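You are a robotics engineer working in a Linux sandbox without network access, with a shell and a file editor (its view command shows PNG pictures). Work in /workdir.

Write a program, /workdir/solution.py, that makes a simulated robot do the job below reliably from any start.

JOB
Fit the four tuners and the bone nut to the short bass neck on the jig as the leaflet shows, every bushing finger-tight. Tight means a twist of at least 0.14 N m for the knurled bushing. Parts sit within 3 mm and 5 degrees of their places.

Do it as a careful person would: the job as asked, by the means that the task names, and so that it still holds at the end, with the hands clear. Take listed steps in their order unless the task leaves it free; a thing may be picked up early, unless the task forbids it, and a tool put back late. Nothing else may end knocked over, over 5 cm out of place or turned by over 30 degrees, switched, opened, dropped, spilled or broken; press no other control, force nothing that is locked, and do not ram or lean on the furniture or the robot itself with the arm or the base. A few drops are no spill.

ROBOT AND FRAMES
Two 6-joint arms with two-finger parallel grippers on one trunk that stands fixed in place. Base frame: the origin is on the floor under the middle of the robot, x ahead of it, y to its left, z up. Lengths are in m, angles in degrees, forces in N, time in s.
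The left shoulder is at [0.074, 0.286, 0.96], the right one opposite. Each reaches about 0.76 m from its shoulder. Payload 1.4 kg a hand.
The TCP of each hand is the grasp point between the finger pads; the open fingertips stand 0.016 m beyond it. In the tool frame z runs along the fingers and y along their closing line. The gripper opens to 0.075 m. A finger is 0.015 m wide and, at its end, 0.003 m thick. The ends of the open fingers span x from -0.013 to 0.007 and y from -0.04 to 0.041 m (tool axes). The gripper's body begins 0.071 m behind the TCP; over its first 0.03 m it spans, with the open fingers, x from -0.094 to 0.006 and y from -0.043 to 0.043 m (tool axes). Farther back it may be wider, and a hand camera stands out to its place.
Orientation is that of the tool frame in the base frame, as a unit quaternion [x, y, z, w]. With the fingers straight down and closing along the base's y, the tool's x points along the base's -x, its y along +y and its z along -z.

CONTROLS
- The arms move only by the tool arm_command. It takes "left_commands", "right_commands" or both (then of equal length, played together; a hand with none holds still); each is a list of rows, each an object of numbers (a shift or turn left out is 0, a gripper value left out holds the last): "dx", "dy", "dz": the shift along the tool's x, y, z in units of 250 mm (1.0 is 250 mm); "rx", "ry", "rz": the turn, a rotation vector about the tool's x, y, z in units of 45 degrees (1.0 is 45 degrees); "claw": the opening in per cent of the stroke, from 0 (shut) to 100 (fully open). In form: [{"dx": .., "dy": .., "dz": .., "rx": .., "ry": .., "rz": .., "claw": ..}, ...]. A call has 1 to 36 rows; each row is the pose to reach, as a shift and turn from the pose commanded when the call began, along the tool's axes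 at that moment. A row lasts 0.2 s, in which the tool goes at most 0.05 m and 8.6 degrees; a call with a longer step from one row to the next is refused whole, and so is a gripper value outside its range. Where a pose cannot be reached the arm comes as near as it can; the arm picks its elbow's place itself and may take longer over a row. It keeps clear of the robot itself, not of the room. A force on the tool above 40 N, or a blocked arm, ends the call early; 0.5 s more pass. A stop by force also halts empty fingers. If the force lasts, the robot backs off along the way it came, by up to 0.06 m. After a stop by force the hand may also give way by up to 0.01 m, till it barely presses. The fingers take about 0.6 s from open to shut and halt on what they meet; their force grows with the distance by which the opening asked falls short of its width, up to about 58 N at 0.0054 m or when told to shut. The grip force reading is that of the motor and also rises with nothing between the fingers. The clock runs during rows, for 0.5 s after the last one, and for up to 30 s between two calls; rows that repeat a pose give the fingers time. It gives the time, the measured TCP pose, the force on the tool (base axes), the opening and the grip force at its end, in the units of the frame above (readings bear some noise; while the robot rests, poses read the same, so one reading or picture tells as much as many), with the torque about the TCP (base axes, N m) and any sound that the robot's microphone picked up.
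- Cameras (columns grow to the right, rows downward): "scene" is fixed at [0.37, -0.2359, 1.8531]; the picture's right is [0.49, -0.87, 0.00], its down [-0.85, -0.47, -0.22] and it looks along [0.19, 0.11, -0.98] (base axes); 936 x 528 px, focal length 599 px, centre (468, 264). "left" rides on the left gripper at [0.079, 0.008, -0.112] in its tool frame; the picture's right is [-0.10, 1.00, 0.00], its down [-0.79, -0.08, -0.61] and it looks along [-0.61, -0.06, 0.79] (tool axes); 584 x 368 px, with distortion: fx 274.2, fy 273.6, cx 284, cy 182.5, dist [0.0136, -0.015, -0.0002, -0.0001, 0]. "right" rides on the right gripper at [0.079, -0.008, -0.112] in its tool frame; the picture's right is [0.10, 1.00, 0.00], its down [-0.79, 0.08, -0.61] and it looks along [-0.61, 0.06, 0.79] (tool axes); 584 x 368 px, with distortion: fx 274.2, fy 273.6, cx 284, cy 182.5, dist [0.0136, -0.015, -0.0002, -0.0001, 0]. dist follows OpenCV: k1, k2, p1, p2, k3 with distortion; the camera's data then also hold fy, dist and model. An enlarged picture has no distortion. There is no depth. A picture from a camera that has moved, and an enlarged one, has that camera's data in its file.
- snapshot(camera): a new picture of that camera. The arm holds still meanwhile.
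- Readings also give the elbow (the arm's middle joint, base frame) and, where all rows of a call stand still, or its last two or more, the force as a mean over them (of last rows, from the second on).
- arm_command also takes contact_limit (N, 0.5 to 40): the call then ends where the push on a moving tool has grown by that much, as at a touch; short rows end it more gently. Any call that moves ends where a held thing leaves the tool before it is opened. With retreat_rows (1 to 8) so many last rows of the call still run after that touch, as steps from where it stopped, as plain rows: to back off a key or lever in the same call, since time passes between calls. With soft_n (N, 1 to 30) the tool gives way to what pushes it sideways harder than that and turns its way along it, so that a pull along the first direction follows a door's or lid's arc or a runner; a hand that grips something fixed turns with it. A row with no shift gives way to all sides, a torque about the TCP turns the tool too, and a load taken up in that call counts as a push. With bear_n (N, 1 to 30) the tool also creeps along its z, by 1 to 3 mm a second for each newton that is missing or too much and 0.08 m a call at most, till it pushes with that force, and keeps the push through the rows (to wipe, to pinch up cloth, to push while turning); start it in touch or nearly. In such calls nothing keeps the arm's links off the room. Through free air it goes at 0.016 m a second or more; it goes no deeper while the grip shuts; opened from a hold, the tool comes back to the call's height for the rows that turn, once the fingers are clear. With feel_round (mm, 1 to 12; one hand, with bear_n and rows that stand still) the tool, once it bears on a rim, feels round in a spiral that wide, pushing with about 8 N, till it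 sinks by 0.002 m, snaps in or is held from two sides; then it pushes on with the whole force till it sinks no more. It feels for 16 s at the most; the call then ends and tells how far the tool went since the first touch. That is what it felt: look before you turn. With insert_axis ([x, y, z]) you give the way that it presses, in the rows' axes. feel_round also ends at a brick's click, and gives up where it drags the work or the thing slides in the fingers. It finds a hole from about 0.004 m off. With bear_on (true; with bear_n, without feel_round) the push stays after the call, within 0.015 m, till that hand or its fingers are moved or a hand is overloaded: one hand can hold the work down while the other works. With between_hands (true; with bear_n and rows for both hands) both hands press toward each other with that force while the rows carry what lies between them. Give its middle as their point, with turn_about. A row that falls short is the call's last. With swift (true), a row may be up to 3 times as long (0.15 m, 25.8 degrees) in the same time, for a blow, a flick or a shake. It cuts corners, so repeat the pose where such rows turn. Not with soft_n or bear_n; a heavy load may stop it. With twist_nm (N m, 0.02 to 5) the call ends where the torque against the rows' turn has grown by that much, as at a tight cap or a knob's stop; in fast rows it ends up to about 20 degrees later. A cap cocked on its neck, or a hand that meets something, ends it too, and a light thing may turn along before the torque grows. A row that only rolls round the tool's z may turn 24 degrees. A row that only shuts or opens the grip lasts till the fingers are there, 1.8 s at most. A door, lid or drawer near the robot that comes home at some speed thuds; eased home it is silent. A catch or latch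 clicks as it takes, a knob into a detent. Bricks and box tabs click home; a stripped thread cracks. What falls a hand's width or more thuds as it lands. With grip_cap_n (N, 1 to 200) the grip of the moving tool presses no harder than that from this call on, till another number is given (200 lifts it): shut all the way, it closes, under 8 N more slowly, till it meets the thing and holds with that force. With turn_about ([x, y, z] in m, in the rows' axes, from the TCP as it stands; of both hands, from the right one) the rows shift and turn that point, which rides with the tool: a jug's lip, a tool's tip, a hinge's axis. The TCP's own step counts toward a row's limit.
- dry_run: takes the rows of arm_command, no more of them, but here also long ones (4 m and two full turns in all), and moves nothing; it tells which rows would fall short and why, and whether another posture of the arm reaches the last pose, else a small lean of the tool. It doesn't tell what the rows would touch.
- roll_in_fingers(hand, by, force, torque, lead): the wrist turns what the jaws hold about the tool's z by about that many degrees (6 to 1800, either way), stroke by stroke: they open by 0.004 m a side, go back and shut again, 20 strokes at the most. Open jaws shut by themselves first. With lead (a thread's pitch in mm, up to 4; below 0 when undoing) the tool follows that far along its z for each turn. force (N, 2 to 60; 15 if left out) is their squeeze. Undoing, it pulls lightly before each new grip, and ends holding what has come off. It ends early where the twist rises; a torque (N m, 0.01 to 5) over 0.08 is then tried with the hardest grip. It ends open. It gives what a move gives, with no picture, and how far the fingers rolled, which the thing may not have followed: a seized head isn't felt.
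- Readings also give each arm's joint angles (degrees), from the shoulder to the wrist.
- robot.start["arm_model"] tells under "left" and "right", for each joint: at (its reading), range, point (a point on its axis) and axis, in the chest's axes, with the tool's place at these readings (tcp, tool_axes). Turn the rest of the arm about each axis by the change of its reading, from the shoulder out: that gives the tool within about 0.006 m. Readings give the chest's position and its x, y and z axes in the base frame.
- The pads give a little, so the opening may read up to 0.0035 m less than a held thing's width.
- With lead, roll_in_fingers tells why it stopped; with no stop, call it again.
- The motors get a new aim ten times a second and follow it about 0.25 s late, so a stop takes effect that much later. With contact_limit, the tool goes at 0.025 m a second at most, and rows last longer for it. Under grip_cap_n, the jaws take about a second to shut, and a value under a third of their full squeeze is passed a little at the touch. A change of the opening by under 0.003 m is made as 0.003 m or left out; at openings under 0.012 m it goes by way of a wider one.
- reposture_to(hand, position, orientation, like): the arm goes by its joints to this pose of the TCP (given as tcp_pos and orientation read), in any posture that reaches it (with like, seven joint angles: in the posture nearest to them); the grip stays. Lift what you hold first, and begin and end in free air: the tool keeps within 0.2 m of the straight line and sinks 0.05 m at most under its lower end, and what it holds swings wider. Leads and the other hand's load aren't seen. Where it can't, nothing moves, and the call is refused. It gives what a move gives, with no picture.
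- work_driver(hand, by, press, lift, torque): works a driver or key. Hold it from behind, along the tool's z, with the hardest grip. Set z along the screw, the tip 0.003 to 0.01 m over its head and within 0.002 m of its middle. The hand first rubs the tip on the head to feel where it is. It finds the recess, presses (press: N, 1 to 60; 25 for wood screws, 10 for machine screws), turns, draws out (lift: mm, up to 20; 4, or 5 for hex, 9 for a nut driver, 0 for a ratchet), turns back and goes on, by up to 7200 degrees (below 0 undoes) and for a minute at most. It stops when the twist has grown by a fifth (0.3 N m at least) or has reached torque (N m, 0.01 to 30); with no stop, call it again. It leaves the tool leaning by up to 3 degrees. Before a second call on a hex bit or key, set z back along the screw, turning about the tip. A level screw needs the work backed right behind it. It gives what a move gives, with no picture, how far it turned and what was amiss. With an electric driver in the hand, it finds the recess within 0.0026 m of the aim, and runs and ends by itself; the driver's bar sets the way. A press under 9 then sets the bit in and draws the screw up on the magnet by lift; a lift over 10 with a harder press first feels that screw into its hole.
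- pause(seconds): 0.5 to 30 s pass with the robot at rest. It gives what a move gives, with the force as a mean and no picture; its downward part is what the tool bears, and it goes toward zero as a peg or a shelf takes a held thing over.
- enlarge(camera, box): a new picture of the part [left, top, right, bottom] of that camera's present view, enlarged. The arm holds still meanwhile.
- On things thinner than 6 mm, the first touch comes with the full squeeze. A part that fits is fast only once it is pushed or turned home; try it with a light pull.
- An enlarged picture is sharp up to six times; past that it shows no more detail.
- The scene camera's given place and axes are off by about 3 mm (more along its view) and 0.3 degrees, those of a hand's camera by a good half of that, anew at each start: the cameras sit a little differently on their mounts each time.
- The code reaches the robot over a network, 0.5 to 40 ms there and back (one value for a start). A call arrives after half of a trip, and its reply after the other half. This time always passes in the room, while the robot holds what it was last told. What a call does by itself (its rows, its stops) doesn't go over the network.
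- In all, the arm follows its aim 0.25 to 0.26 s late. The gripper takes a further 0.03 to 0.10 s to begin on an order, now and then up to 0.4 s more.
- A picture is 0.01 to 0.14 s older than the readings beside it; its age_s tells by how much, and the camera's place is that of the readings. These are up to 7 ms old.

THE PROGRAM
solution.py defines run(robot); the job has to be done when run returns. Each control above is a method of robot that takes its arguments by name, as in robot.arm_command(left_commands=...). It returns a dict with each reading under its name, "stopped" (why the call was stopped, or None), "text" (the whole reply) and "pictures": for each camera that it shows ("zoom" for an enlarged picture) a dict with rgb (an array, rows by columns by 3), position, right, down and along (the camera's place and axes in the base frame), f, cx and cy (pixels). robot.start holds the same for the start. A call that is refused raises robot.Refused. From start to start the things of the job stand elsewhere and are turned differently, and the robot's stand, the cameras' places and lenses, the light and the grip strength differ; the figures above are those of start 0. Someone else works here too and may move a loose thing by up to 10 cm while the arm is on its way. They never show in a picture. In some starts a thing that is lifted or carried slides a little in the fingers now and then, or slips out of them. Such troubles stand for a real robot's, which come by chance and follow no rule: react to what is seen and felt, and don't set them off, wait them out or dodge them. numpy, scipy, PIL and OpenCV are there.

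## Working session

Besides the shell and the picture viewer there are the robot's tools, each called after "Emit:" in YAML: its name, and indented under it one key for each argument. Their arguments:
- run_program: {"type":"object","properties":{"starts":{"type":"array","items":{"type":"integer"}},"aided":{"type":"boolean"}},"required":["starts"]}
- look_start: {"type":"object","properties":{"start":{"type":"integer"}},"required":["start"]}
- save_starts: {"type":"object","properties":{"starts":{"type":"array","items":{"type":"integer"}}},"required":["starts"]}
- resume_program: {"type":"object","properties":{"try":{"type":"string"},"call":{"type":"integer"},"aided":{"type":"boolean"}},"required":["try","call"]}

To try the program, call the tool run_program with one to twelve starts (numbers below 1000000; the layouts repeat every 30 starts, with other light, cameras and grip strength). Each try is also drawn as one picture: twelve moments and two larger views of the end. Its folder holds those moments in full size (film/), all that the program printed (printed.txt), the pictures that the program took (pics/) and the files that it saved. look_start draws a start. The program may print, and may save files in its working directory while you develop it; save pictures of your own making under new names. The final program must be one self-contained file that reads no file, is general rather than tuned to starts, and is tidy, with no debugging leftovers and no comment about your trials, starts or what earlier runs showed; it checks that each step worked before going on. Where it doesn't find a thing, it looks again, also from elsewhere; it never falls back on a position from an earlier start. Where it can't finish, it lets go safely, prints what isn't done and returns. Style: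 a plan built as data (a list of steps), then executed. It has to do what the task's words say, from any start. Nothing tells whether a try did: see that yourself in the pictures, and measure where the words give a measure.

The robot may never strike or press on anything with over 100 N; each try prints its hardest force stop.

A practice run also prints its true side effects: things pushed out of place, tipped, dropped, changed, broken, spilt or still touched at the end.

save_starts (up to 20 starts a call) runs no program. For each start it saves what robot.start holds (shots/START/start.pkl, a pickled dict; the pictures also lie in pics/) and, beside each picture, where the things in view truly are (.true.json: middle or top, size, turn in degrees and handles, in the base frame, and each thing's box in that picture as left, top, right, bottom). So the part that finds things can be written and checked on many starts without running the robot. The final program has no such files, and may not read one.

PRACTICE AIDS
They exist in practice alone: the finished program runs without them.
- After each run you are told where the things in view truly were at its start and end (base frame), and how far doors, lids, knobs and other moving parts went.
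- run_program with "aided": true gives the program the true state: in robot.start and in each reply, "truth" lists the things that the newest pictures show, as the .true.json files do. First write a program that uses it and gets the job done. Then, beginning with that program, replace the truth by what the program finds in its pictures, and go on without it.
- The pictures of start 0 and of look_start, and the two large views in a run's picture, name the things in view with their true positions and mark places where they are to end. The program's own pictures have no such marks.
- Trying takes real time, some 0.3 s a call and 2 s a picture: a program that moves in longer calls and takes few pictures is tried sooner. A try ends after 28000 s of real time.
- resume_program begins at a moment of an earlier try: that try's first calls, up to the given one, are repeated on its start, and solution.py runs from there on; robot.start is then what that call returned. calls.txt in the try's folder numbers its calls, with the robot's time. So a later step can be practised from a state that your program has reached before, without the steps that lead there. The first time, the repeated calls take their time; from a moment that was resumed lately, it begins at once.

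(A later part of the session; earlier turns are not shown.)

Emit:
run_program:
  starts: [153,155,157,159,162,164,166,167,168,169,151,158]

```text
start 153: the program ran to its end; ended at 937 s after 481 calls; force stops 0; side effects: none; picture: runs/045_start153/film.png
truly, at the start (base frame, m): short bass neck middle [0.486, 0.145, 0.755], turned -89.0 degrees; bone nut middle [0.534, -0.233, 0.745], turned -115.0 degrees; bass tuner middle [0.45, 0.533, 0.766], turned -88.0 degrees; washer middle [0.396, 0.119, 0.756], turned -91.0 degrees; bass tuner middle [0.379, 0.414, 0.766], turned -98.0 degrees; washer middle [0.395, 0.071, 0.756], turned -91.0 degrees; bass tuner middle [0.357, 0.351, 0.766], turned -81.0 degrees; washer middle [0.395, 0.023, 0.756], turned -91.0 degrees; bass tuner middle [0.38, 0.229, 0.766], turned -90.0 degrees; washer middle [0.394, -0.025, 0.756], turned -91.0 degrees; knurled bushing middle [0.327, -0.041, 0.744], turned 102.0 degrees; knurled bushing middle [0.354, -0.174, 0.744], turned -150.0 degrees; knurled bushing middle [0.416, -0.195, 0.744], turned -103.0 degrees; knurled bushing middle [0.541, -0.297, 0.744], turned -40.0 degrees; valve middle [0.468, -0.445, 0.793], turned -90.0 degrees; thumb nut middle [0.508, -0.603, 0.895], turned -90.0 degrees
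truly, at the end (base frame, m): short bass neck middle [0.593, 0.152, 0.779], turned -90.0 degrees; bone nut middle [0.596, 0.235, 0.794], turned -90.0 degrees; bass tuner middle [0.63, 0.414, 0.784], turned -92.0 degrees; washer middle [0.61, 0.415, 0.787], turned 81.0 degrees; bass tuner middle [0.63, 0.371, 0.784], turned -90.0 degrees; washer middle [0.61, 0.37, 0.787], turned -40.0 degrees; bass tuner middle [0.63, 0.28, 0.784], turned -90.0 degrees; washer middle [0.611, 0.325, 0.787], turned -37.0 degrees; bass tuner middle [0.63, 0.325, 0.784], turned -89.0 degrees; washer middle [0.609, 0.281, 0.787], turned -29.0 degrees; knurled bushing middle [0.61, 0.415, 0.792], turned 70.0 degrees; knurled bushing middle [0.61, 0.325, 0.798], turned -145.0 degrees; knurled bushing middle [0.61, 0.371, 0.798], turned -104.0 degrees; knurled bushing middle [0.61, 0.28, 0.798], turned -37.0 degrees

start 155: the program ran to its end; ended at 1024 s after 516 calls; force stops 0; side effects: none; picture: runs/045_start155/film.png
truly, at the start (base frame, m): short bass neck middle [0.526, 0.149, 0.755], turned -92.0 degrees; bone nut middle [0.425, -0.296, 0.745], turned -32.0 degrees; bass tuner middle [0.504, 0.544, 0.766], turned -15.0 degrees; washer middle [0.442, 0.158, 0.756], turned -94.0 degrees; bass tuner middle [0.413, 0.381, 0.766], turned -129.0 degrees; washer middle [0.439, 0.11, 0.756], turned -94.0 degrees; bass tuner middle [0.407, 0.29, 0.766], turned 167.0 degrees; washer middle [0.436, 0.062, 0.756], turned -94.0 degrees; bass tuner middle [0.372, 0.168, 0.766], turned 177.0 degrees; washer middle [0.433, 0.014, 0.756], turned -94.0 degrees; knurled bushing middle [0.392, -0.178, 0.744], turned -109.0 degrees; knurled bushing middle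 [0.424, -0.11, 0.744], turned -160.0 degrees; knurled bushing middle [0.548, -0.281, 0.744], turned -33.0 degrees; knurled bushing middle [0.66, -0.245, 0.744], turned -131.0 degrees; washer rest middle [0.436, 0.058, 0.747], turned -94.0 degrees
truly, at the end (base frame, m): short bass neck middle [0.645, 0.151, 0.779], turned -90.0 degrees; bone nut middle [0.648, 0.235, 0.794], turned -90.0 degrees; bass tuner middle [0.68, 0.414, 0.784], turned -92.0 degrees; washer middle [0.66, 0.415, 0.787], turned -18.0 degrees; bass tuner middle [0.68, 0.325, 0.784], turned -89.0 degrees; washer middle [0.66, 0.37, 0.787], turned -60.0 degrees; bass tuner middle [0.68, 0.37, 0.784], turned -91.0 degrees; washer middle [0.661, 0.325, 0.787], turned -61.0 degrees; bass tuner middle [0.68, 0.28, 0.784], turned -90.0 degrees; washer middle [0.661, 0.28, 0.787], turned -60.0 degrees; knurled bushing middle [0.66, 0.37, 0.798], turned -103.0 degrees; knurled bushing middle [0.66, 0.415, 0.792], turned -170.0 degrees; knurled bushing middle [0.66, 0.28, 0.798], turned -33.0 degrees; knurled bushing middle [0.66, 0.325, 0.798], turned -132.0 degrees

start 157: the program ran to its end; ended at 970 s after 497 calls; force stops 0; side effects: none; picture: runs/045_start157/film.png
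truly, at the start (base frame, m): short bass neck middle [0.484, 0.124, 0.755], turned -90.0 degrees; bone nut middle [0.42, 0.057, 0.745], turned 159.0 degrees; bass tuner middle [0.422, 0.477, 0.766], turned -70.0 degrees; washer middle [0.383, 0.09, 0.756], turned -90.0 degrees; bass tuner middle [0.37, 0.375, 0.766], turned -66.0 degrees; washer middle [0.383, 0.042, 0.756], turned -90.0 degrees; bass tuner middle [0.374, 0.266, 0.766], turned -35.0 degrees; washer middle [0.383, -0.006, 0.756], turned -90.0 degrees; bass tuner middle [0.382, 0.179, 0.766], turned -97.0 degrees; washer middle [0.383, -0.054, 0.756], turned -90.0 degrees; knurled bushing middle [0.33, -0.012, 0.744], turned -38.0 degrees; knurled bushing middle [0.473, -0.277, 0.744], turned -128.0 degrees; knurled bushing middle [0.516, -0.221, 0.744], turned 147.0 degrees; knurled bushing middle [0.401, -0.19, 0.744], turned -110.0 degrees; washer rest middle [0.383, -0.01, 0.747], turned -90.0 degrees
truly, at the end (base frame, m): short bass neck middle [0.593, 0.101, 0.779], turned -90.0 degrees; bone nut middle [0.597, 0.185, 0.794], turned -90.0 degrees; bass tuner middle [0.63, 0.365, 0.784], turned -90.0 degrees; washer middle [0.61, 0.365, 0.787], turned -30.0 degrees; bass tuner middle [0.63, 0.23, 0.784], turned -90.0 degrees; washer middle [0.61, 0.32, 0.787], turned -24.0 degrees; bass tuner middle [0.63, 0.319, 0.784], turned -92.0 degrees; washer middle [0.611, 0.275, 0.787], turned -36.0 degrees; bass tuner middle [0.63, 0.275, 0.784], turned -90.0 degrees; washer middle [0.611, 0.229, 0.787], turned -30.0 degrees; knurled bushing middle [0.61, 0.365, 0.798], turned -39.0 degrees; knurled bushing middle [0.61, 0.23, 0.798], turned -143.0 degrees; knurled bushing middle [0.61, 0.32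, 0.792], turned 135.0 degrees; knurled bushing middle [0.61, 0.275, 0.798], turned -110.0 degrees

start 159: the program ran to its end; ended at 1360 s after 746 calls; force stops 0; side effects: none; picture: runs/045_start159/film.png
truly, at the start (base frame, m): short bass neck middle [0.588, 0.002, 0.755], turned -90.0 degrees; bone nut middle [0.524, -0.106, 0.745], turned -13.0 degrees; bass tuner middle [0.48, 0.217, 0.766], turned 96.0 degrees; washer middle [0.483, -0.01, 0.756], turned -90.0 degrees; bass tuner middle [0.488, 0.343, 0.766], turned 116.0 degrees; washer middle [0.483, -0.058, 0.756], turned -90.0 degrees; bass tuner middle [0.489, 0.16, 0.766], turned -76.0 degrees; washer middle [0.483, -0.106, 0.756], turned -90.0 degrees; bass tuner middle [0.49, 0.054, 0.766], turned -105.0 degrees; washer middle [0.483, -0.154, 0.756], turned -90.0 degrees; knurled bushing middle [0.538, -0.474, 0.744], turned 174.0 degrees; knurled bushing middle [0.564, -0.333, 0.744], turned 167.0 degrees; knurled bushing middle [0.429, -0.234, 0.744], turned -103.0 degrees; knurled bushing middle [0.517, -0.333, 0.744], turned -31.0 degrees; washer rest middle [0.483, -0.11, 0.747], turned -90.0 degrees; valve middle [0.568, -0.595, 0.793], turned -90.0 degrees
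truly, at the end (base frame, m): short bass neck middle [0.692, 0.001, 0.779], turned -90.0 degrees; bone nut middle [0.696, 0.085, 0.794], turned -91.0 degrees; bass tuner middle [0.73, 0.265, 0.784], turned -90.0 degrees; washer middle [0.711, 0.264, 0.787], turned -67.0 degrees; bass tuner middle [0.73, 0.22, 0.784], turned -90.0 degrees; washer middle [0.711, 0.22, 0.787], turned -61.0 degrees; bass tuner middle [0.73, 0.174, 0.784], turned -92.0 degrees; washer middle [0.71, 0.175, 0.787], turned 7.0 degrees; bass tuner middle [0.73, 0.13, 0.784], turned -90.0 degrees; washer middle [0.71, 0.13, 0.787], turned -64.0 degrees; knurled bushing middle [0.71, 0.13, 0.798], turned 174.0 degrees; knurled bushing middle [0.71, 0.22, 0.798], turned 168.0 degrees; knurled bushing middle [0.71, 0.265, 0.798], turned -91.0 degrees; knurled bushing middle [0.71, 0.175, 0.792], turned -51.0 degrees
bushing 4 on its post: the hand does not get to the bushing

start 162: the program ran to its end; ended at 1177 s after 645 calls; force stops 0; side effects: none; picture: runs/045_start162/film.png
truly, at the start (base frame, m): short bass neck middle [0.589, 0.145, 0.755], turned -88.0 degrees; bone nut middle [0.514, -0.293, 0.745], turned -123.0 degrees; bass tuner middle [0.549, 0.526, 0.766], turned -157.0 degrees; washer middle [0.474, 0.149, 0.756], turned -94.0 degrees; bass tuner middle [0.428, 0.339, 0.766], turned -168.0 degrees; washer middle [0.471, 0.101, 0.756], turned -94.0 degrees; bass tuner middle [0.495, 0.392, 0.766], turned -7.0 degrees; washer middle [0.467, 0.053, 0.756], turned -94.0 degrees; bass tuner middle [0.493, 0.231, 0.766], turned 171.0 degrees; washer middle [0.464, 0.005, 0.756], turned -94.0 degrees; knurled bushing middle [0.546, -0.216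, 0.744], turned 134.0 degrees; knurled bushing middle [0.475, -0.178, 0.744], turned 27.0 degrees; knurled bushing middle [0.494, -0.118, 0.744], turned 111.0 degrees; knurled bushing middle [0.691, -0.194, 0.744], turned -137.0 degrees; washer rest middle [0.467, 0.049, 0.747], turned -94.0 degrees; valve middle [0.568, -0.445, 0.793], turned -90.0 degrees
truly, at the end (base frame, m): short bass neck middle [0.697, 0.151, 0.783], turned -90.0 degrees; bone nut middle [0.514, -0.293, 0.745], turned -123.0 degrees; bass tuner middle [0.732, 0.415, 0.783], turned -90.0 degrees; washer middle [0.713, 0.415, 0.79], turned -37.0 degrees; bass tuner middle [0.733, 0.279, 0.784], turned -92.0 degrees; washer middle [0.714, 0.37, 0.79], turned -57.0 degrees; bass tuner middle [0.732, 0.37, 0.783], turned -90.0 degrees; washer middle [0.714, 0.325, 0.79], turned -87.0 degrees; bass tuner middle [0.733, 0.325, 0.783], turned -90.0 degrees; washer middle [0.714, 0.28, 0.789], turned 87.0 degrees; knurled bushing middle [0.715, 0.28, 0.795], turned 111.0 degrees; knurled bushing middle [0.715, 0.325, 0.8], turned 29.0 degrees; knurled bushing middle [0.714, 0.415, 0.799], turned 106.0 degrees; knurled bushing middle [0.714, 0.37, 0.8], turned -137.0 degrees
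bushing 4 tight: the left camera does not show what it should
bushing 4 tight: the left camera does not show what it should
bushing 4 tight: the left camera does not show what it should
bushing 4 tight: the left camera does not show what it should
bushing 4 tight: the left camera does not show what it should
bushing 4 tight: the left camera does not show what it should

start 164: the program ran to its end; ended at 593 s after 258 calls; force stops 0; side effects: none; picture: runs/045_start164/film.png
truly, at the start (base frame, m): short bass neck middle [0.548, 0.134, 0.755], turned -89.0 degrees; bone nut middle [0.371, -0.074, 0.745], turned 118.0 degrees; bass tuner middle [0.424, 0.435, 0.766], turned -54.0 degrees; washer middle [0.429, 0.102, 0.756], turned -88.0 degrees; bass tuner middle [0.44, 0.353, 0.766], turned -111.0 degrees; washer middle [0.431, 0.054, 0.756], turned -88.0 degrees; bass tuner middle [0.415, 0.295, 0.766], turned -94.0 degrees; washer middle [0.432, 0.006, 0.756], turned -88.0 degrees; bass tuner middle [0.407, 0.186, 0.766], turned 140.0 degrees; washer middle [0.434, -0.041, 0.756], turned -88.0 degrees; knurled bushing middle [0.523, -0.315, 0.744], turned 120.0 degrees; knurled bushing middle [0.38, -0.321, 0.744], turned -125.0 degrees; knurled bushing middle [0.424, -0.227, 0.744], turned 64.0 degrees; knurled bushing middle [0.481, -0.163, 0.744], turned 74.0 degrees; washer rest middle [0.433, 0.003, 0.747], turned -88.0 degrees
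truly, at the end (base frame, m): short bass neck middle [0.548, 0.134, 0.755], turned -89.0 degrees; bone nut middle [0.371, -0.074, 0.745], turned 118.0 degrees; bass tuner middle [0.68, 0.276, 0.784], turned -90.0 degrees; washer middle [0.429, 0.102, 0.756], turned -88.0 degrees; bass tuner middle [0.68, 0.365, 0.784], turned -90.0 degrees; washer middle [0.431, 0.054, 0.756], turned -88.0 degrees; bass tuner middle [0.68, 0.321, 0.784], turned -88.0 degrees; washer middle [0.432, 0.006, 0.756], turned -88.0 degrees; bass tuner middle [0.458, 0.215, 0.75], turned 15.0 degrees; washer middle [0.434, -0.041, 0.756], turned -88.0 degrees; knurled bushing middle [0.523, -0.315, 0.744], turned 120.0 degrees; knurled bushing middle [0.38, -0.321, 0.744], turned -125.0 degrees; knurled bushing middle [0.424, -0.227, 0.744], turned 64.0 degrees; knurled bushing middle [0.481, -0.163, 0.744], turned 74.0 degrees
tuner 3 in its pocket: the left arm was stopped: stopped in row 12 (left hand): the held thing left the tool; the commanded pose is now the measured one
tuner 4 in its pocket: no loose tuner is to be seen
tuner 4 in its pocket: the tuner is not where it was
tuner 4 in its pocket: no arm can take the tuner where it has to go
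tuner 4 in its pocket: no arm can take the tuner where it has to go
tuner 4 in its pocket: no arm can take the tuner where it has to go
tuner 4 in its pocket: no arm can take the tuner where it has to go

start 166: the program ran to its end; ended at 973 s after 531 calls; force stops 0; side effects: none; picture: runs/045_start166/film.png
truly, at the start (base frame, m): short bass neck middle [0.485, 0.21, 0.755], turned -91.0 degrees; bone nut middle [0.39, -0.137, 0.745], turned -83.0 degrees; bass tuner middle [0.391, 0.48, 0.766], turned -81.0 degrees; washer middle [0.347, 0.214, 0.756], turned -90.0 degrees; bass tuner middle [0.383, 0.428, 0.766], turned -94.0 degrees; washer middle [0.347, 0.166, 0.756], turned -90.0 degrees; bass tuner middle [0.389, 0.576, 0.766], turned 101.0 degrees; washer middle [0.346, 0.118, 0.756], turned -90.0 degrees; bass tuner middle [0.356, 0.346, 0.766], turned 20.0 degrees; washer middle [0.346, 0.07, 0.756], turned -90.0 degrees; knurled bushing middle [0.376, -0.227, 0.744], turned 30.0 degrees; knurled bushing middle [0.399, -0.077, 0.744], turned 130.0 degrees; knurled bushing middle [0.528, -0.19, 0.744], turned -3.0 degrees; knurled bushing middle [0.493, -0.139, 0.744], turned 62.0 degrees; washer rest middle [0.346, 0.114, 0.747], turned -90.0 degrees; valve middle [0.468, -0.395, 0.793], turned -90.0 degrees
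truly, at the end (base frame, m): short bass neck middle [0.591, 0.202, 0.779], turned -91.0 degrees; bone nut middle [0.597, 0.286, 0.794], turned -90.0 degrees; bass tuner middle [0.63, 0.42, 0.784], turned -91.0 degrees; washer middle [0.611, 0.465, 0.787], turned -89.0 degrees; bass tuner middle [0.63, 0.33, 0.784], turned -90.0 degrees; washer middle [0.61, 0.42, 0.787], turned -46.0 degrees; bass tuner middle [0.63, 0.465, 0.784], turned -90.0 degrees; washer middle [0.609, 0.375, 0.787], turned -37.0 degrees; bass tuner middle [0.63, 0.375, 0.784], turned -91.0 degrees; washer middle [0.609, 0.33, 0.787], turned -43.0 degrees; knurled bushing middle [0.61, 0.33, 0.798], turned 27.0 degrees; knurled bushing middle [0.61, 0.465, 0.798], turned 132.0 degrees; knurled bushing middle [0.61, 0.375, 0.792], turned -26.0 degrees; knurled bushing middle [0.61, 0.42, 0.798], turned 70.0 degrees

start 167: the program ran to its end; ended at 1039 s after 563 calls; force stops 0; side effects: none; picture: runs/045_start167/film.png
truly, at the start (base frame, m): short bass neck middle [0.588, 0.102, 0.755], turned -90.0 degrees; bone nut middle [0.524, -0.084, 0.745], turned -45.0 degrees; bass tuner middle [0.445, 0.341, 0.766], turned 41.0 degrees; washer middle [0.477, 0.083, 0.756], turned -90.0 degrees; bass tuner middle [0.485, 0.485, 0.766], turned -8.0 degrees; washer middle [0.477, 0.035, 0.756], turned -90.0 degrees; bass tuner middle [0.466, 0.247, 0.766], turned -74.0 degrees; washer middle [0.477, -0.013, 0.756], turned -90.0 degrees; bass tuner middle [0.49, 0.177, 0.766], turned -114.0 degrees; washer middle [0.477, -0.061, 0.756], turned -90.0 degrees; knurled bushing middle [0.462, -0.229, 0.744], turned -159.0 degrees; knurled bushing middle [0.437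, -0.277, 0.744], turned -66.0 degrees; knurled bushing middle [0.597, -0.298, 0.744], turned 34.0 degrees; knurled bushing middle [0.417, -0.087, 0.744], turned -180.0 degrees; valve middle [0.568, -0.495, 0.793], turned -90.0 degrees; valve holder middle [0.568, -0.495, 0.751], turned -90.0 degrees
truly, at the end (base frame, m): short bass neck middle [0.691, 0.101, 0.779], turned -91.0 degrees; bone nut middle [0.698, 0.185, 0.794], turned -91.0 degrees; bass tuner middle [0.73, 0.319, 0.784], turned -92.0 degrees; washer middle [0.71, 0.365, 0.787], turned -148.0 degrees; bass tuner middle [0.73, 0.365, 0.784], turned -90.0 degrees; washer middle [0.71, 0.32, 0.787], turned -30.0 degrees; bass tuner middle [0.73, 0.275, 0.784], turned -90.0 degrees; washer middle [0.71, 0.275, 0.787], turned -64.0 degrees; bass tuner middle [0.73, 0.23, 0.784], turned -90.0 degrees; washer middle [0.709, 0.23, 0.787], turned -61.0 degrees; knurled bushing middle [0.71, 0.32, 0.792], turned -168.0 degrees; knurled bushing middle [0.71, 0.23, 0.798], turned -55.0 degrees; knurled bushing middle [0.71, 0.275, 0.798], turned -52.0 degrees; knurled bushing middle [0.71, 0.365, 0.798], turned -179.0 degrees
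tuner 3 in its pocket: the tuner is not where it was

start 168: the program ran to its end; ended at 1328 s after 735 calls; force stops 0; side effects: none; picture: runs/045_start168/film.png
truly, at the start (base frame, m): short bass neck middle [0.59, 0.067, 0.755], turned -93.0 degrees; bone nut middle [0.683, -0.324, 0.745], turned 129.0 degrees; bass tuner middle [0.598, 0.403, 0.766], turned -105.0 degrees; washer middle [0.492, 0.018, 0.756], turned -95.0 degrees; bass tuner middle [0.458, 0.328, 0.766], turned 25.0 degrees; washer middle [0.488, -0.029, 0.756], turned -95.0 degrees; bass tuner middle [0.484, 0.224, 0.766], turned -103.0 degrees; washer middle [0.483, -0.077, 0.756], turned -95.0 degrees; bass tuner middle [0.468, 0.146, 0.766], turned -11.0 degrees; washer middle [0.479, -0.125, 0.756], turned -95.0 degrees; knurled bushing middle [0.418, -0.173, 0.744], turned 93.0 degrees; knurled bushing middle [0.517, -0.399, 0.744], turned -76.0 degrees; knurled bushing middle [0.447, -0.295, 0.744], turned -24.0 degrees; knurled bushing middle [0.547, -0.318, 0.744], turned -155.0 degrees; washer rest middle [0.483, -0.081, 0.747], turned -95.0 degrees; valve middle [0.568, -0.545, 0.793], turned -90.0 degrees
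truly, at the end (base frame, m): short bass neck middle [0.694, 0.052, 0.779], turned -90.0 degrees; bone nut middle [0.699, 0.135, 0.794], turned 90.0 degrees; bass tuner middle [0.73, 0.315, 0.784], turned -90.0 degrees; washer middle [0.71, 0.315, 0.787], turned -48.0 degrees; bass tuner middle [0.73, 0.27, 0.784], turned -90.0 degrees; washer middle [0.71, 0.27, 0.787], turned -60.0 degrees; bass tuner middle [0.73, 0.225, 0.784], turned -90.0 degrees; washer middle [0.709, 0.225, 0.787], turned -60.0 degrees; bass tuner middle [0.73, 0.18, 0.784], turned -90.0 degrees; washer middle [0.709, 0.18, 0.787], turned -68.0 degrees; knurled bushing middle [0.71, 0.315, 0.792], turned 83.0 degrees; knurled bushing middle [0.71, 0.18, 0.798], turned -43.0 degrees; knurled bushing middle [0.71, 0.225, 0.798], turned -12.0 degrees; knurled bushing middle [0.71, 0.27, 0.798], turned -116.0 degrees
tuner 1 in its pocket: the tuner does not go into its place

start 169: the program ran to its end; ended at 1144 s after 552 calls; force stops 0; side effects: none; picture: runs/045_start169/film.png
truly, at the start (base frame, m): short bass neck middle [0.545, 0.103, 0.755], turned -88.0 degrees; bone nut middle [0.506, -0.284, 0.745], turned -29.0 degrees; bass tuner middle [0.404, 0.417, 0.766], turned 158.0 degrees; washer middle [0.41, 0.071, 0.756], turned -86.0 degrees; bass tuner middle [0.405, 0.327, 0.766], turned -85.0 degrees; washer middle [0.413, 0.023, 0.756], turned -86.0 degrees; bass tuner middle [0.41, 0.247, 0.766], turned -118.0 degrees; washer middle [0.416, -0.024, 0.756], turned -86.0 degrees; bass tuner middle [0.551, 0.453, 0.766], turned 132.0 degrees; washer middle [0.419, -0.072, 0.756], turned -86.0 degrees; knurled bushing middle [0.547, -0.319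, 0.744], turned -114.0 degrees; knurled bushing middle [0.46, -0.184, 0.744], turned 157.0 degrees; knurled bushing middle [0.413, -0.22, 0.744], turned -47.0 degrees; knurled bushing middle [0.445, -0.315, 0.744], turned -62.0 degrees; washer rest middle [0.416, -0.028, 0.747], turned -86.0 degrees
truly, at the end (base frame, m): short bass neck middle [0.644, 0.101, 0.779], turned -90.0 degrees; bone nut middle [0.647, 0.185, 0.794], turned -90.0 degrees; bass tuner middle [0.68, 0.32, 0.784], turned -90.0 degrees; washer middle [0.66, 0.365, 0.787], turned 51.0 degrees; bass tuner middle [0.68, 0.23, 0.784], turned -90.0 degrees; washer middle [0.661, 0.32, 0.787], turned -61.0 degrees; bass tuner middle [0.68, 0.275, 0.784], turned -90.0 degrees; washer middle [0.66, 0.275, 0.787], turned -60.0 degrees; bass tuner middle [0.68, 0.364, 0.784], turned -92.0 degrees; washer middle [0.66, 0.23, 0.787], turned -56.0 degrees; knurled bushing middle [0.66, 0.275, 0.798], turned -109.0 degrees; knurled bushing middle [0.66, 0.365, 0.792], turned 149.0 degrees; knurled bushing middle [0.66, 0.32, 0.798], turned -42.0 degrees; knurled bushing middle [0.66, 0.23, 0.798], turned -62.0 degrees
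tuner 1 in its pocket: the tuner is not where it was

start 151: the program ran to its end; ended at 1019 s after 540 calls; force stops 0; side effects: none; picture: runs/045_start151/film.png
truly, at the start (base frame, m): short bass neck middle [0.529, 0.241, 0.754], turned -92.0 degrees; bone nut middle [0.488, -0.161, 0.745], turned 88.0 degrees; bass tuner middle [0.425, 0.506, 0.766], turned 176.0 degrees; washer middle [0.435, 0.116, 0.756], turned -90.0 degrees; bass tuner middle [0.426, 0.393, 0.766], turned -111.0 degrees; washer middle [0.436, 0.068, 0.756], turned -90.0 degrees; bass tuner middle [0.42, 0.318, 0.766], turned -69.0 degrees; washer middle [0.436, 0.02, 0.756], turned -90.0 degrees; bass tuner middle [0.416, 0.21, 0.766], turned 90.0 degrees; washer middle [0.436, -0.028, 0.756], turned -90.0 degrees; knurled bushing middle [0.407, -0.254, 0.744], turned 35.0 degrees; knurled bushing middle [0.504, -0.098, 0.744], turned -122.0 degrees; knurled bushing middle [0.375, -0.091, 0.744], turned 75.0 degrees; knurled bushing middle [0.642, -0.244, 0.744], turned 43.0 degrees; washer rest middle [0.436, 0.016, 0.747], turned -90.0 degrees; valve middle [0.518, -0.445, 0.793], turned -90.0 degrees
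truly, at the end (base frame, m): short bass neck middle [0.642, 0.151, 0.779], turned -91.0 degrees; bone nut middle [0.649, 0.235, 0.794], turned 89.0 degrees; bass tuner middle [0.68, 0.28, 0.784], turned -90.0 degrees; washer middle [0.661, 0.415, 0.787], turned -51.0 degrees; bass tuner middle [0.68, 0.415, 0.784], turned -90.0 degrees; washer middle [0.661, 0.37, 0.787], turned -42.0 degrees; bass tuner middle [0.68, 0.37, 0.784], turned -90.0 degrees; washer middle [0.66, 0.324, 0.787], turned -11.0 degrees; bass tuner middle [0.68, 0.325, 0.784], turned -91.0 degrees; washer middle [0.66, 0.28, 0.787], turned -69.0 degrees; knurled bushing middle [0.66, 0.28, 0.798], turned 31.0 degrees; knurled bushing middle [0.66, 0.415, 0.798], turned -120.0 degrees; knurled bushing middle [0.66, 0.37, 0.798], turned 73.0 degrees; knurled bushing middle [0.66, 0.325, 0.792], turned 20.0 degrees
tuner 2 in its pocket: the tuner is not where it was
the nut in its slot: the nut does not sit in its place

start 158: the program ran to its end; ended at 1155 s after 618 calls; force stops 1, the hardest at 40 N; side effects: none; picture: runs/045_start158/film.png
truly, at the start (base frame, m): short bass neck middle [0.588, 0.102, 0.755], turned -90.0 degrees; bone nut middle [0.561, -0.253, 0.745], turned -69.0 degrees; bass tuner middle [0.55, 0.497, 0.766], turned -119.0 degrees; washer middle [0.507, 0.106, 0.756], turned -95.0 degrees; bass tuner middle [0.46, 0.212, 0.766], turned -142.0 degrees; washer middle [0.503, 0.058, 0.756], turned -95.0 degrees; bass tuner middle [0.433, 0.458, 0.766], turned 131.0 degrees; washer middle [0.499, 0.01, 0.756], turned -95.0 degrees; bass tuner middle [0.525, 0.209, 0.766], turned 1.0 degrees; washer middle [0.495, -0.038, 0.756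], turned -95.0 degrees; knurled bushing middle [0.505, -0.164, 0.744], turned -55.0 degrees; knurled bushing middle [0.425, 0.034, 0.744], turned -169.0 degrees; knurled bushing middle [0.54, -0.356, 0.744], turned -58.0 degrees; knurled bushing middle [0.43, -0.177, 0.744], turned 160.0 degrees; washer rest middle [0.499, 0.006, 0.747], turned -95.0 degrees
truly, at the end (base frame, m): short bass neck middle [0.693, 0.102, 0.779], turned -90.0 degrees; bone nut middle [0.698, 0.185, 0.794], turned -91.0 degrees; bass tuner middle [0.73, 0.365, 0.784], turned -90.0 degrees; washer middle [0.711, 0.364, 0.787], turned -49.0 degrees; bass tuner middle [0.73, 0.275, 0.784], turned -90.0 degrees; washer middle [0.711, 0.32, 0.787], turned -58.0 degrees; bass tuner middle [0.73, 0.229, 0.784], turned -92.0 degrees; washer middle [0.711, 0.275, 0.787], turned -65.0 degrees; bass tuner middle [0.73, 0.32, 0.784], turned -90.0 degrees; washer middle [0.71, 0.23, 0.787], turned -41.0 degrees; knurled bushing middle [0.71, 0.32, 0.798], turned -60.0 degrees; knurled bushing middle [0.71, 0.365, 0.798], turned -170.0 degrees; knurled bushing middle [0.71, 0.23, 0.792], turned -99.0 degrees; knurled bushing middle [0.71, 0.275, 0.798], turned 171.0 degrees
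bushing 4 tight: the left arm was stopped: stopped in row 5 (left hand): the force on the tool passed its limit at 40 N (the readings are from after the stop); the commanded pose is now the measured one
```

```bash
cd /workdir; grep -n "STEP bushing 4 tight" -A90 runs/045_start162/log.txt | cut -c1-260 | grep -v " look l" | head -90
```

```text
440:[451 678s] STEP bushing 4 tight
441-[451 678s] SWEEP left lean 60 yaw 42..-36
443-[453 682s]  settle [-1.9 -1.6  1.6  0.5  0.6  0. ]
446-[459 698s] STROKE f20 long w 20.0 start [-0.1  0.3 -1.1] 2 trim [ 1.2 -1.3  2.6] end [-0.  -2.4  0.4] h 5.7 twist 0.11
448-[462 709s] STROKE f20 long w 19.8 start [-0.7 -1.2 -2. ] 1 trim [ 0.9 -1.8  1.8] end [-1.3 -1.8 -1.1] h 5.7 twist 0.12
450-[465 720s] STROKE f20 long w 20.0 start [-1.3 -0.9 -1.4] 1 trim [ 0.3 -2.2  1.2] end [-0.9 -1.8 -0.4] h 5.3 twist 0.09
452-[468 731s] STROKE f20 long w 19.8 start [-0.1 -1.   0.2] 1 trim [ 0.3 -2.5  1.3] end [-0.2 -3.5  1.6] h 5.2 twist 0.13
454-[471 742s] STROKE f20 long w 20.0 start [ 0.6 -0.1 -0.1] 1 trim [ 0.5 -2.6  1.2] end [ 0.5 -3.6  1. ] h 4.9 twist 0.14
456-[474 754s] STROKE f20 long w 19.8 start [-0.3 -0.  -0.7] 1 trim [ 0.4 -2.6  1. ] end [-0.4 -3.4  1.3] h 4.9 twist 0.11
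458-[477 765s] STROKE f20 long w 20.0 start [ 0.1 -0.2  0.3] 1 trim [ 0.4 -2.6  1.1] end [ 0.3 -3.6  1.9] h 4.7 twist 0.15
460-[480 776s] STROKE f20 long w 19.8 start [-0.5 -0.4 -1.3] 1 trim [ 0.2 -2.8  0.5] end [-0.3 -2.6  0.1] h 4.1 twist 0.11
462-[483 788s] STROKE f20 long w 19.8 start [ 0.8 -0.2  1.8] 1 trim [ 0.6 -2.8  1.3] end [-0.2 -4.1  2. ] h 4.3 twist 0.13
464-[486 799s] STROKE f20 long w 20.0 start [-1.4  1.3 -1.3] 1 trim [-0.  -2.3  0.8] end [-0.1 -3.1  0.2] h 3.8 twist 0.13
466-[489 810s] STROKE f20 long w 19.6 start [ 0.2  0.6 -0.3] 1 trim [ 0.1 -2.1  0.7] end [ 0.6 -3.8  1.3] h 3.8 twist 0.12
468-[492 821s] STROKE f20 long w 20.0 start [ 0.8 -1.1  0.5] 1 trim [ 0.4 -2.6  0.9] end [-0.  -3.1  1.1] h 3.5 twist 0.11
470-[495 833s] STROKE f20 long w 19.8 start [-0.5 -0.3 -0.4] 1 trim [ 0.2 -2.7  0.7] end [-0.3 -2.7  1. ] h 3.3 twist 0.12
472-[498 844s] STROKE f20 long w 20.0 start [1.  0.6 0.7] 1 trim [ 0.6 -2.4  1. ] end [ 1.2 -4.   2.1] h 3.0 twist 0.14
474-[501 855s] STROKE f20 long w 19.8 start [-0.3 -0.7  0.2] 1 trim [ 0.5 -2.7  1.1] end [-0.  -3.4  1.5] h 2.8 twist 0.11
476-[504 866s] STROKE f20 long w 20.0 start [-0.1  0.2 -0.2] 1 trim [ 0.4 -2.6  1. ] end [ 0.1 -3.   1.4] h 2.9 twist 0.12
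478-[507 877s] STROKE f20 long w 19.6 start [-0.2 -0.7 -0.4] 1 trim [ 0.4 -2.9  0.9] end [ 0.1 -3.3  1.2] h 2.7 twist 0.12
480-[510 888s] STROKE f20 long w 19.6 start [ 0.1  0.9 -1. ] 1 trim [ 0.4 -2.6  0.5] end [ 1.  -4.1  0.8] h 2.5 twist 0.11
482-[513 900s] STROKE f20 long w 19.6 start [ 0.4 -0.6 -0.3] 1 trim [ 0.5 -2.8  0.4] end [ 0.6 -3.3  0.7] h 2.2 twist 0.10
484-[516 911s] STROKE f20 long w 20.0 start [-1.3  0.  -0.2] 1 trim [ 0.  -2.8  0.3] end [-0.3 -3.2  1.5] h 2.0 twist 0.09
486-[519 922s] STROKE f20 long w 19.6 start [0.9 0.8 0.9] 1 trim [ 0.4 -2.5  0.6] end [ 1.1 -3.7  0.8] h 1.5 twist 0.19
488-[522 934s] STROKE f20 long w 19.6 start [-0.  -0.6  0.1] 1 trim [ 0.4 -2.7  0.7] end [ 0.8 -3.9  0.9] h 1.5 twist 0.12
490-[525 945s] STROKE f20 long w 19.6 start [-0.2  0.2 -0.2] 1 trim [ 0.3 -2.6  0.6] end [ 0.6 -4.1  0.9] h 1.5 twist 0.12
492-[528 956s] STROKE f20 long w 19.6 start [-0.1  0.5 -0.1] 1 trim [ 0.3 -2.4  0.5] end [ 1.3 -4.1  1.9] h 1.3 twist 0.15
494-[531 968s] STROKE f20 long w 19.8 start [ 0.4 -0.6  0.6] 1 trim [ 0.4 -2.7  0.8] end [-0.2 -3.5  0.8] h 1.1 twist 0.16
496-[534 979s] STROKE f20 long w 19.8 start [-0.9 -0.  -1. ] 1 trim [ 0.1 -2.7  0.4] end [-0.3 -2.7  0.1] h 0.8 twist 0.07
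498-[537 990s] STROKE f20 long w 19.6 start [0.2 0.3 0.6] 1 trim [ 0.2 -2.6  0.6] end [ 1.3 -3.9  1.8] h 0.7 twist 0.09
500-[540 1002s] STROKE f20 long w 19.8 start [-0.4 -0.   0.1] 1 trim [ 0.  -2.6  0.7] end [ 0.2 -4.1  2. ] h 0.4 twist 0.12
502-[543 1010s] STROKE f200 short w 19.6 start [ 0.2 -0.8  0.2] 1 trim [ 0.1 -2.9  0.7] end [ 1.1 -2.1  0.3] h 0.2 twist 0.06
504-[546 1020s] STROKE f20 long w 19.8 start [-1.7 -0.1 -2.3] 1 trim [-0.6 -2.9 -0.2] end [-1.6 -4.4  1. ] h 0.2 twist 0.22
506-[549 1029s] STROKE f200 short w 19.1 start [ 1.4 -0.9  2.7] 1 trim [-0.  -3.3  0.9] end [ 2.3 -1.8  0.9] h 0.0 twist 0.32
508-[552 1037s] STROKE f200 short w 17.6 start [-0.8  1.1 -0.8] 1 trim [-0.3 -2.9  0.5] end [ 3.1 -0.3 -1.9] h 0.3 twist 0.18
510-[555 1044s]   ! stopped in row 15 (left hand): the held thing left the tool; the commanded pose is now the measured one []
511-[555 1044s]   HALT time_s: 1044.0 | left_tcp_pos: [0.699, 0.2753, 0.7995] | left_orientation: [-0.071, 0.878, 0.041, 0.472] | left_ft_force: [-4.4, 0.4, 3.6] | left_mean force: [-3.09, -1.27, 3.62] | left_moment: [0.0, -0.06, 0.06] | left_grip_width: 0.013
512-[555 1044s] STROKE f200 short w 13.9 start [ 0.9  1.6 -0.4] 1 trim [ 0.  -2.2  0.4] end [ 4.5 -0.7 -2.4] h 0.2 twist None
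513-[556 1046s]  fingers 34.0 -> 33.9  0 N
514-[558 1048s] SWEEP left lean 60 yaw 42..-36
516-[560 1050s] PRINT bushing 4 tight: the left camera does not show what it should
517-[562 1054s]  fingers 45.9 -> 45.8  0 N
518-[574 1062s] SURVEY [('rest', 1), ('nut', 1)]
519-[574 1062s] SWEEP left lean 60 yaw 42..-36
521-[576 1071s] PRINT bushing 4 tight: the left camera does not show what it should
522-[578 1075s]  fingers 45.9 -> 45.8  0 N
523-[590 1084s] SURVEY [('rest', 1), ('nut', 1)]
524-[590 1084s] SWEEP left lean 60 yaw 42..-36
526-[592 1093s] PRINT bushing 4 tight: the left camera does not show what it should
527-[594 1098s]  fingers 45.9 -> 45.8  0 N
528-[606 1107s] SURVEY [('rest', 1), ('nut', 1)]
529-[606 1107s] SWEEP left lean 60 yaw 42..-36
```

```bash
cd /workdir; grep -n "STEP bushing 4 tight" -A150 runs/045_start158/log.txt | cut -c1-300 | grep -v " look l" | head -90
```

```text
368:[412 647s] STEP bushing 4 tight
369-[412 647s] SWEEP left lean 52 yaw 36..-48
371-[414 650s]  settle [ 0.4  0.2  2.3 -0.1  0.6  0.3]
374-[420 665s] STROKE f20 long w 19.8 start [-1.4  1.9 -0.8] 2 trim [ 0.1 -3.7 -1.2] end [ 0.1 -0.3  1.3] h 5.6 twist 0.05
376-[423 677s] STROKE f20 long w 20.2 start [-0.3 -1.7  0. ] 1 trim [-0.  -4.4 -1.2] end [ 0.4 -0.7  0.9] h 5.5 twist 0.07
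378-[426 688s] STROKE f20 long w 19.8 start [ 0.4 -0.1  0.3] 1 trim [ 0.1 -4.4 -1. ] end [ 0.4 -0.9  1.2] h 5.1 twist 0.10
379-[427 690s]   ! stopped in row 5 (left hand): the force on the tool passed its limit at 40 N (the readings are from after the stop); the commanded pose is now the measured one []
380-[427 690s]   HALT time_s: 689.6 | left_tcp_pos: [0.7038, 0.2349, 0.8115] | left_orientation: [0.363, 0.817, -0.172, 0.415] | left_ft_force: [-4.9, -0.3, 0.5] | left_moment: [0.0, -0.01, 0.02] | left_grip_width: 0.0339 | left_grip_force: 0.1 | left_joint angles: [-1.2, 71.9, 0.0
381-[427 690s] PRINT bushing 4 tight: the left arm was stopped: stopped in row 5 (left hand): the force on the tool passed its limit at 40 N (the readings are from after the stop); the commanded pose is now the measured one
382-[429 692s]  fingers 45.9 -> 46.1  0 N
383-[442 702s] SURVEY [('rest', 1), ('nut', 1)]
384-[442 702s] SWEEP left lean 52 yaw 36..-48
386-[444 712s]  settle [-0.6  0.2  4.7  0.3  0.4  0.1]
388-[448 723s] STROKE f20 long w 19.8 start [-0.8 -2.9  0.4] 1 trim [-0.3 -1.1  0.2] end [-1.6  2.   0.5] h 5.1 twist 0.11
390-[451 735s] STROKE f20 long w 19.8 start [-1.1 -1.8 -0.1] 1 trim [-0.7 -1.9  0.1] end [-0.7 -0.1  1.4] h 4.7 twist 0.09
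392-[454 746s] STROKE f20 long w 20.2 start [-0.3 -2.4 -0.8] 1 trim [-0.9 -2.8 -0.2] end [-1.2 -0.5 -1.9] h 4.1 twist 0.08
394-[457 757s] STROKE f20 long w 19.8 start [-1.  -0.6  2. ] 1 trim [-1.3 -3.1  0.6] end [-0.3 -0.4  2.9] h 4.6 twist 0.08
396-[460 769s] STROKE f20 long w 19.8 start [ 2.  -0.9 -1.5] 1 trim [-0.5 -3.4 -0. ] end [-0.2 -0.9 -3. ] h 4.1 twist 0.12
398-[463 781s] STROKE f20 long w 19.8 start [-0.4 -0.5  1.7] 1 trim [-0.6 -3.6  0.6] end [ 0.5 -1.6  3.5] h 4.3 twist 0.05
400-[466 793s] STROKE f20 long w 20.2 start [ 0.4 -0.7 -0.7] 1 trim [-0.5 -3.9  0.4] end [-0.4 -0.9 -0.6] h 4.0 twist 0.09
402-[469 804s] STROKE f20 long w 19.8 start [ 0.1  0.  -0.9] 1 trim [-0.5 -3.9 -0. ] end [ 1.  -2.3  3.8] h 3.7 twist 0.09
404-[472 815s] STROKE f20 long w 19.8 start [-0.4  0.1 -1.9] 1 trim [-0.6 -3.9 -0.8] end [-0.  -1.3  0.2] h 3.2 twist 0.09
406-[475 827s] STROKE f20 long w 19.8 start [-1.6 -0.9 -0.6] 1 trim [-1.3 -4.2 -1. ] end [-1.  -0.5  1.8] h 3.1 twist 0.12
408-[478 839s] STROKE f20 long w 20.2 start [ 0.9 -0.2  0.8] 1 trim [-0.9 -4.3 -0.7] end [-0.2 -0.9  0.3] h 2.5 twist 0.12
411-[483 856s] STROKE f20 long w 19.8 start [2.5 2.  1.2] 2 trim [-2.6 -3.1 -0.2] end [ 1.2 -2.6  0.2] h 2.3 twist 0.09
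413-[486 866s] STROKE f20 long w 19.8 start [ 1.2  0.3 -0.1] 1 trim [-2.1 -3.  -0.3] end [ 1.9 -2.8  1.4] h 2.6 twist 0.12
415-[489 878s] STROKE f20 long w 19.8 start [-0.4 -0.5 -1.1] 1 trim [-2.3 -3.2 -0.7] end [-0.2 -1.4  1. ] h 2.6 twist 0.12
417-[492 889s] STROKE f20 long w 20.2 start [ 1.1 -0.7 -0.4] 1 trim [-1.8 -3.5 -0.8] end [ 0.8 -2.1  1. ] h 2.0 twist 0.10
419-[495 902s] STROKE f20 long w 19.8 start [ 0.4 -1.   0.3] 1 trim [-1.6 -3.9 -0.7] end [ 0.1 -2.   1.4] h 1.6 twist 0.07
421-[498 913s] STROKE f20 long w 19.8 start [0.4 0.4 0.3] 1 trim [-1.5 -3.7 -0.6] end [ 1.1 -2.6  2.8] h 1.8 twist 0.15
423-[501 924s] STROKE f20 long w 20.2 start [ 0.5 -1.6  0.1] 1 trim [-1.3 -4.4 -0.6] end [ 0.6 -1.9  0.9] h 1.1 twist 0.12
425-[504 937s] STROKE f20 long w 19.8 start [ 1.3 -0.6  1.1] 1 trim [-0.8 -4.6 -0.1] end [-0.1 -1.1  2. ] h 1.1 twist 0.08
427-[507 949s] STROKE f20 long w 19.8 start [-0.3  0.5 -1.5] 1 trim [-0.9 -4.4 -0.7] end [ 1.5 -2.7  3.3] h 0.8 twist 0.13
429-[510 961s] STROKE f20 long w 20.2 start [ 0.   0.8 -0.5] 1 trim [-0.9 -4.1 -0.9] end [ 0.3 -2.1  1.5] h 0.6 twist 0.12
431-[513 973s] STROKE f20 long w 19.8 start [0.5 0.6 0.5] 1 trim [-0.7 -3.9 -0.7] end [ 0.3 -2.6  2.4] h 0.4 twist 0.11
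433-[516 982s] STROKE f200 short w 19.2 start [ 0.  -0.6 -0.2] 1 trim [-0.7 -4.1 -0.8] end [-0.1 -1.  -0.8] h 0.1 twist 0.06
435-[519 992s] STROKE f20 long w 19.8 start [-1.   0.3 -0.5] 1 trim [-1.1 -4.  -1. ] end [ 0.3 -2.9  1.7] h 0.1 twist 0.19
437-[522 1001s] STROKE f200 short w 19.5 start [-1.7  1.  -1.1] 1 trim [-1.8 -3.6 -1.4] end [-1.4 -1.9 -1.5] h -0.0 twist 0.17
439-[525 1007s] STROKE f200 short w 19.5 start [-0.4 -0.3 -0.2] 1 trim [-1.9 -3.7 -1.5] end [ 0.2 -1.5  0.1] h -0.1 twist 0.40
441-[528 1013s] STROKE f200 short w 19.5 start [ 0.9 -0.3  1. ] 1 trim [-1.6 -3.8 -1.1] end [ 2.2 -1.4  0.1] h -0.2 twist 0.47
442-[529 1015s]  fingers 34.0 -> 34.6  0 N
444-[531 1016s] STEP the nut in its slot
445-[531 1016s] LEG nut right 554,-255 y21 l16 -> 435,0 y-0 l16 w 4.8 tilt 0 stage cost 4.2 cpu 0.2
446-[534 1030s] look r [0.2 2.  1.1 0.1 0.3 0. ] q 0.83 n 426 cpu 0.5 el 61/69 c -15
447-[534 1030s]  refit nut [ 0. -0.  0.  0. -0.  0.] q 0.92 n 51 at [-150.1 -619.6    0. ]
448-[535 1031s]  settle [ 4.3 -0.4  7.8  0.6 -1.  -0.3] -> [ 1.9  0.5  4.5  0.3 -0.3 -0.2] 1 steps 
449-[537 1033s] look r [ 0.8 -1.2 -0.1  0.1  0.1 -0.1] q 0.77 n 372 cpu 0.4 el 62/70 c -15
450-[537 1033s]  refit nut [-0.3  0.7 -0.   0.   0.   0.5] q 0.71 n 54 at [-150.4 -618.9    0. ]
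451-[543 1040s]  settle [ 1.2  2.  -2.5  0.2  0.2  0.1] -> [ 0.9  0.3  0.3 -0.3  1.   0.3] 6 steps 
452-[544 1043s]  fingers 0.0 -> 3.8  33 N
453-[547 1047s] look r [-0.7 -0.3  1.4  0.1 -0.3  0.1] q 0.84 n 398 cpu 0.4 el 71/77 c -15
454-[547 1047s]  refit nut [ 0.1  0.   0.5 -0.   0.1  0. ] q 0.42 n 35 at [-274.2 -364.4   13.9]
455-[548 1049s]  settle [12.   4.6  1.1  0.9 -1.7 -1.5] -> [ 1.1 -1.1 -0.6 -0.1  0.9 -0.8] 1 steps 
456-[549 1051s]  press [ -5.1  -2.8 -14.8  -1.1   1.3   0.1] of 15.6 F [-0.1, 0.2, 4.3] part [435.    2.1   0.7]
457-[551 1053s]  fingers 19.8 -> 19.8  0 N
458-[553 1056s] LEG nut left 429,3 y1 l44 -> 685,185 y0 l44 w 4.8 tilt 0.0 last cost 0.9 cpu 0.1
460-[556 1070s]  refit nut [ 0.1 -2.   0.   0.   0.  -0.1] q 0.56 n 45 at [-268.9 -362.8    0. ]
461-[559 1074s]  settle [ 1.6 -5.2  5.8 -0.3 -1.   0.4] -> [-1.9  2.   1.5  0.9  0.7  0.3] 3 steps 
463-[561 1075s]  refit nut [ 0.5 -0.6  0.   0.   0.  -0.3] q 0.49 n 36 at [-268.4 -363.5    0. ]
464-[562 1077s]  settle [-0.5 -0.5 -2.3  0.8  0.5 -0. ] -> [ 1.  -0.3 -0.6  1.  -0.6  1.1] 1 steps 
465-[563 1080s]  fingers 0.0 -> 3.8  32 N
467-[566 1084s]  refit nut [0. 0. 0. 0. 0. 0.] q 0.29 n 24 at [ -13.3 -173.4   76.5]
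468-[566 1084s]  refit nut [0. 0. 0. 0. 0. 0.] q 0.29 n 26 at [ -13.3 -173.4   76.5]
469-[570 1089s]  settle [  6.8  -7.6 -17.5  -0.5  -1.3  -0.9] -> [-0.4 -0.1  0.4  1.3  0.7  0.4] 4 steps 
471-[571 1089s]  refit nut [0.  0.1 0.5 0.1 0.1 0. ] q 0.41 n 25 at [  -9.4 -180.1   58.4]
472-[571 1089s]  settle [-0.9 -0.2  0.6  1.2  0.7  0.2]
473-[572 1092s]  press [-2.7  1.3 -6.4  0.1  0.7  0.1] of 10.4 F [-4.9, 1.0, 2.0] part [690.1 186.6  52. ]
475-[573 1092s]  refit nut [ 0.   0.   0.2  0.   0.  -0. ] q 0.76 n 25 at [ -11.7 -179.    52.4]
477-[575 1099s]  refit nut [ 0.   0.   0.1  0.1 -0.  -0. ] q 0.78 n 20 at [  -9.2 -179.9   49. ]
479-[577 1101s]  refit nut [-0. -0.  0. -0. -0. -0.] q 0.78 n 25 at [ -12.5 -179.1   53.1]
480-[580 1105s]  settle [ 0.9 -0.5  5.9  1.  -0.1  0.1] -> [ 0.7 -0.2  2.8  1.3  0.1  0.1] 3 steps 
482-[581 1105s]  refit nut [ 0. -0. -0.  0. -0. -0.] q 0.47 n 25 at [ -11.6 -179.7   56.3]
483-[581 1105s]  settle [ 0.8 -0.   2.7  1.3  0.1  0.1]
484-[582 1108s]  press [-2.   0.1 -7.8  0.1  0.7 -0. ] of 8.3 F [-3.2, 1.0, 2.7] part [688.6 185.7  48.4]
486-[583 1108s]  refit nut [ 0.  0.  0.  0. -0.  0.] q 0.72 n 22 at [ -13.5 -179.5   48.8]
488-[585 1110s]  refit nut [ 0.  0. -0.  0. -0.  0.] q 0.53 n 25 at [ -14.5 -179.1   58.1]
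489-[590 1116s]  settle [ 4.2 -1.5  0.9  1.1 -0.6  0. ] -> [-1.1  0.3 -1.9  1.3 -0.   0.5] 5 steps 
491-[591 1116s]  refit nut [ 0.  0.  0.  0. -0.  0.] q 0.41 n 25 at [  -9.  -181.3   60.8]
492-[592 1118s]  settle [-0.8  0.5 -1.8  1.2 -0.   0.5] -> [-0.8  0.2 -1.9  1.  -0.   0.7] 1 steps 
494-[593 1118s]  refit nut [ 0.  0.  0. -0. -0.  0.] q 0.43 n 25 at [  -9.2 -181.2   60.8]
495-[593 1118s]  settle [-0.6  0.4 -1.8  1.  -0.   0.7]
496-[594 1120s]  press [-1.5  0.3 -9.7  0.1  0.7  0. ] of 12.8 F [0.2, 0.1, 2.1] part [691.5 184.5  51. ]
498-[595 1120s]  refit nut [-0. -0.  0.  0.  0. -0.] q 0.46 n 25 at [ -10.7 -180.8   51.9]
500-[597 1128s]  refit nut [ 0. -0.  0. -0. -0.  0.] q 0.78 n 21 at [ -10.5 -180.3   48.9]
502-[599 1130s]  refit nut [ 0. -0.  0. -0. -0.  0.] q 0.74 n 25 at [ -13.2 -179.8   51.5]
503-[600 1131s]  settle [ 0.4 -0.1  7.5  1.1 -0.5  0.6] -> [ 0.5  0.1  1.3  1.2 -0.6  0.5] 1 steps 
505-[601 1131s]  refit nut [ 0.  0. -0.  0. -0.  0.] q 0.43 n 25 at [ -12.  -180.3   57.5]
506-[601 1131s]  settle [ 0.6  0.1  1.5  1.2 -0.5  0.5]
507-[602 1134s]  press [-2.1  0.8 -9.6  0.1  0.8 -0. ] of 9.5 F [-5.7, 0.8, 1.5] part [688.1 185.9  47.8]
509-[603 1134s]  refit nut [ 0.  0.  0.  0. -0.  0.] q 0.72 n 23 at [ -13.8 -179.4   48.5]
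```

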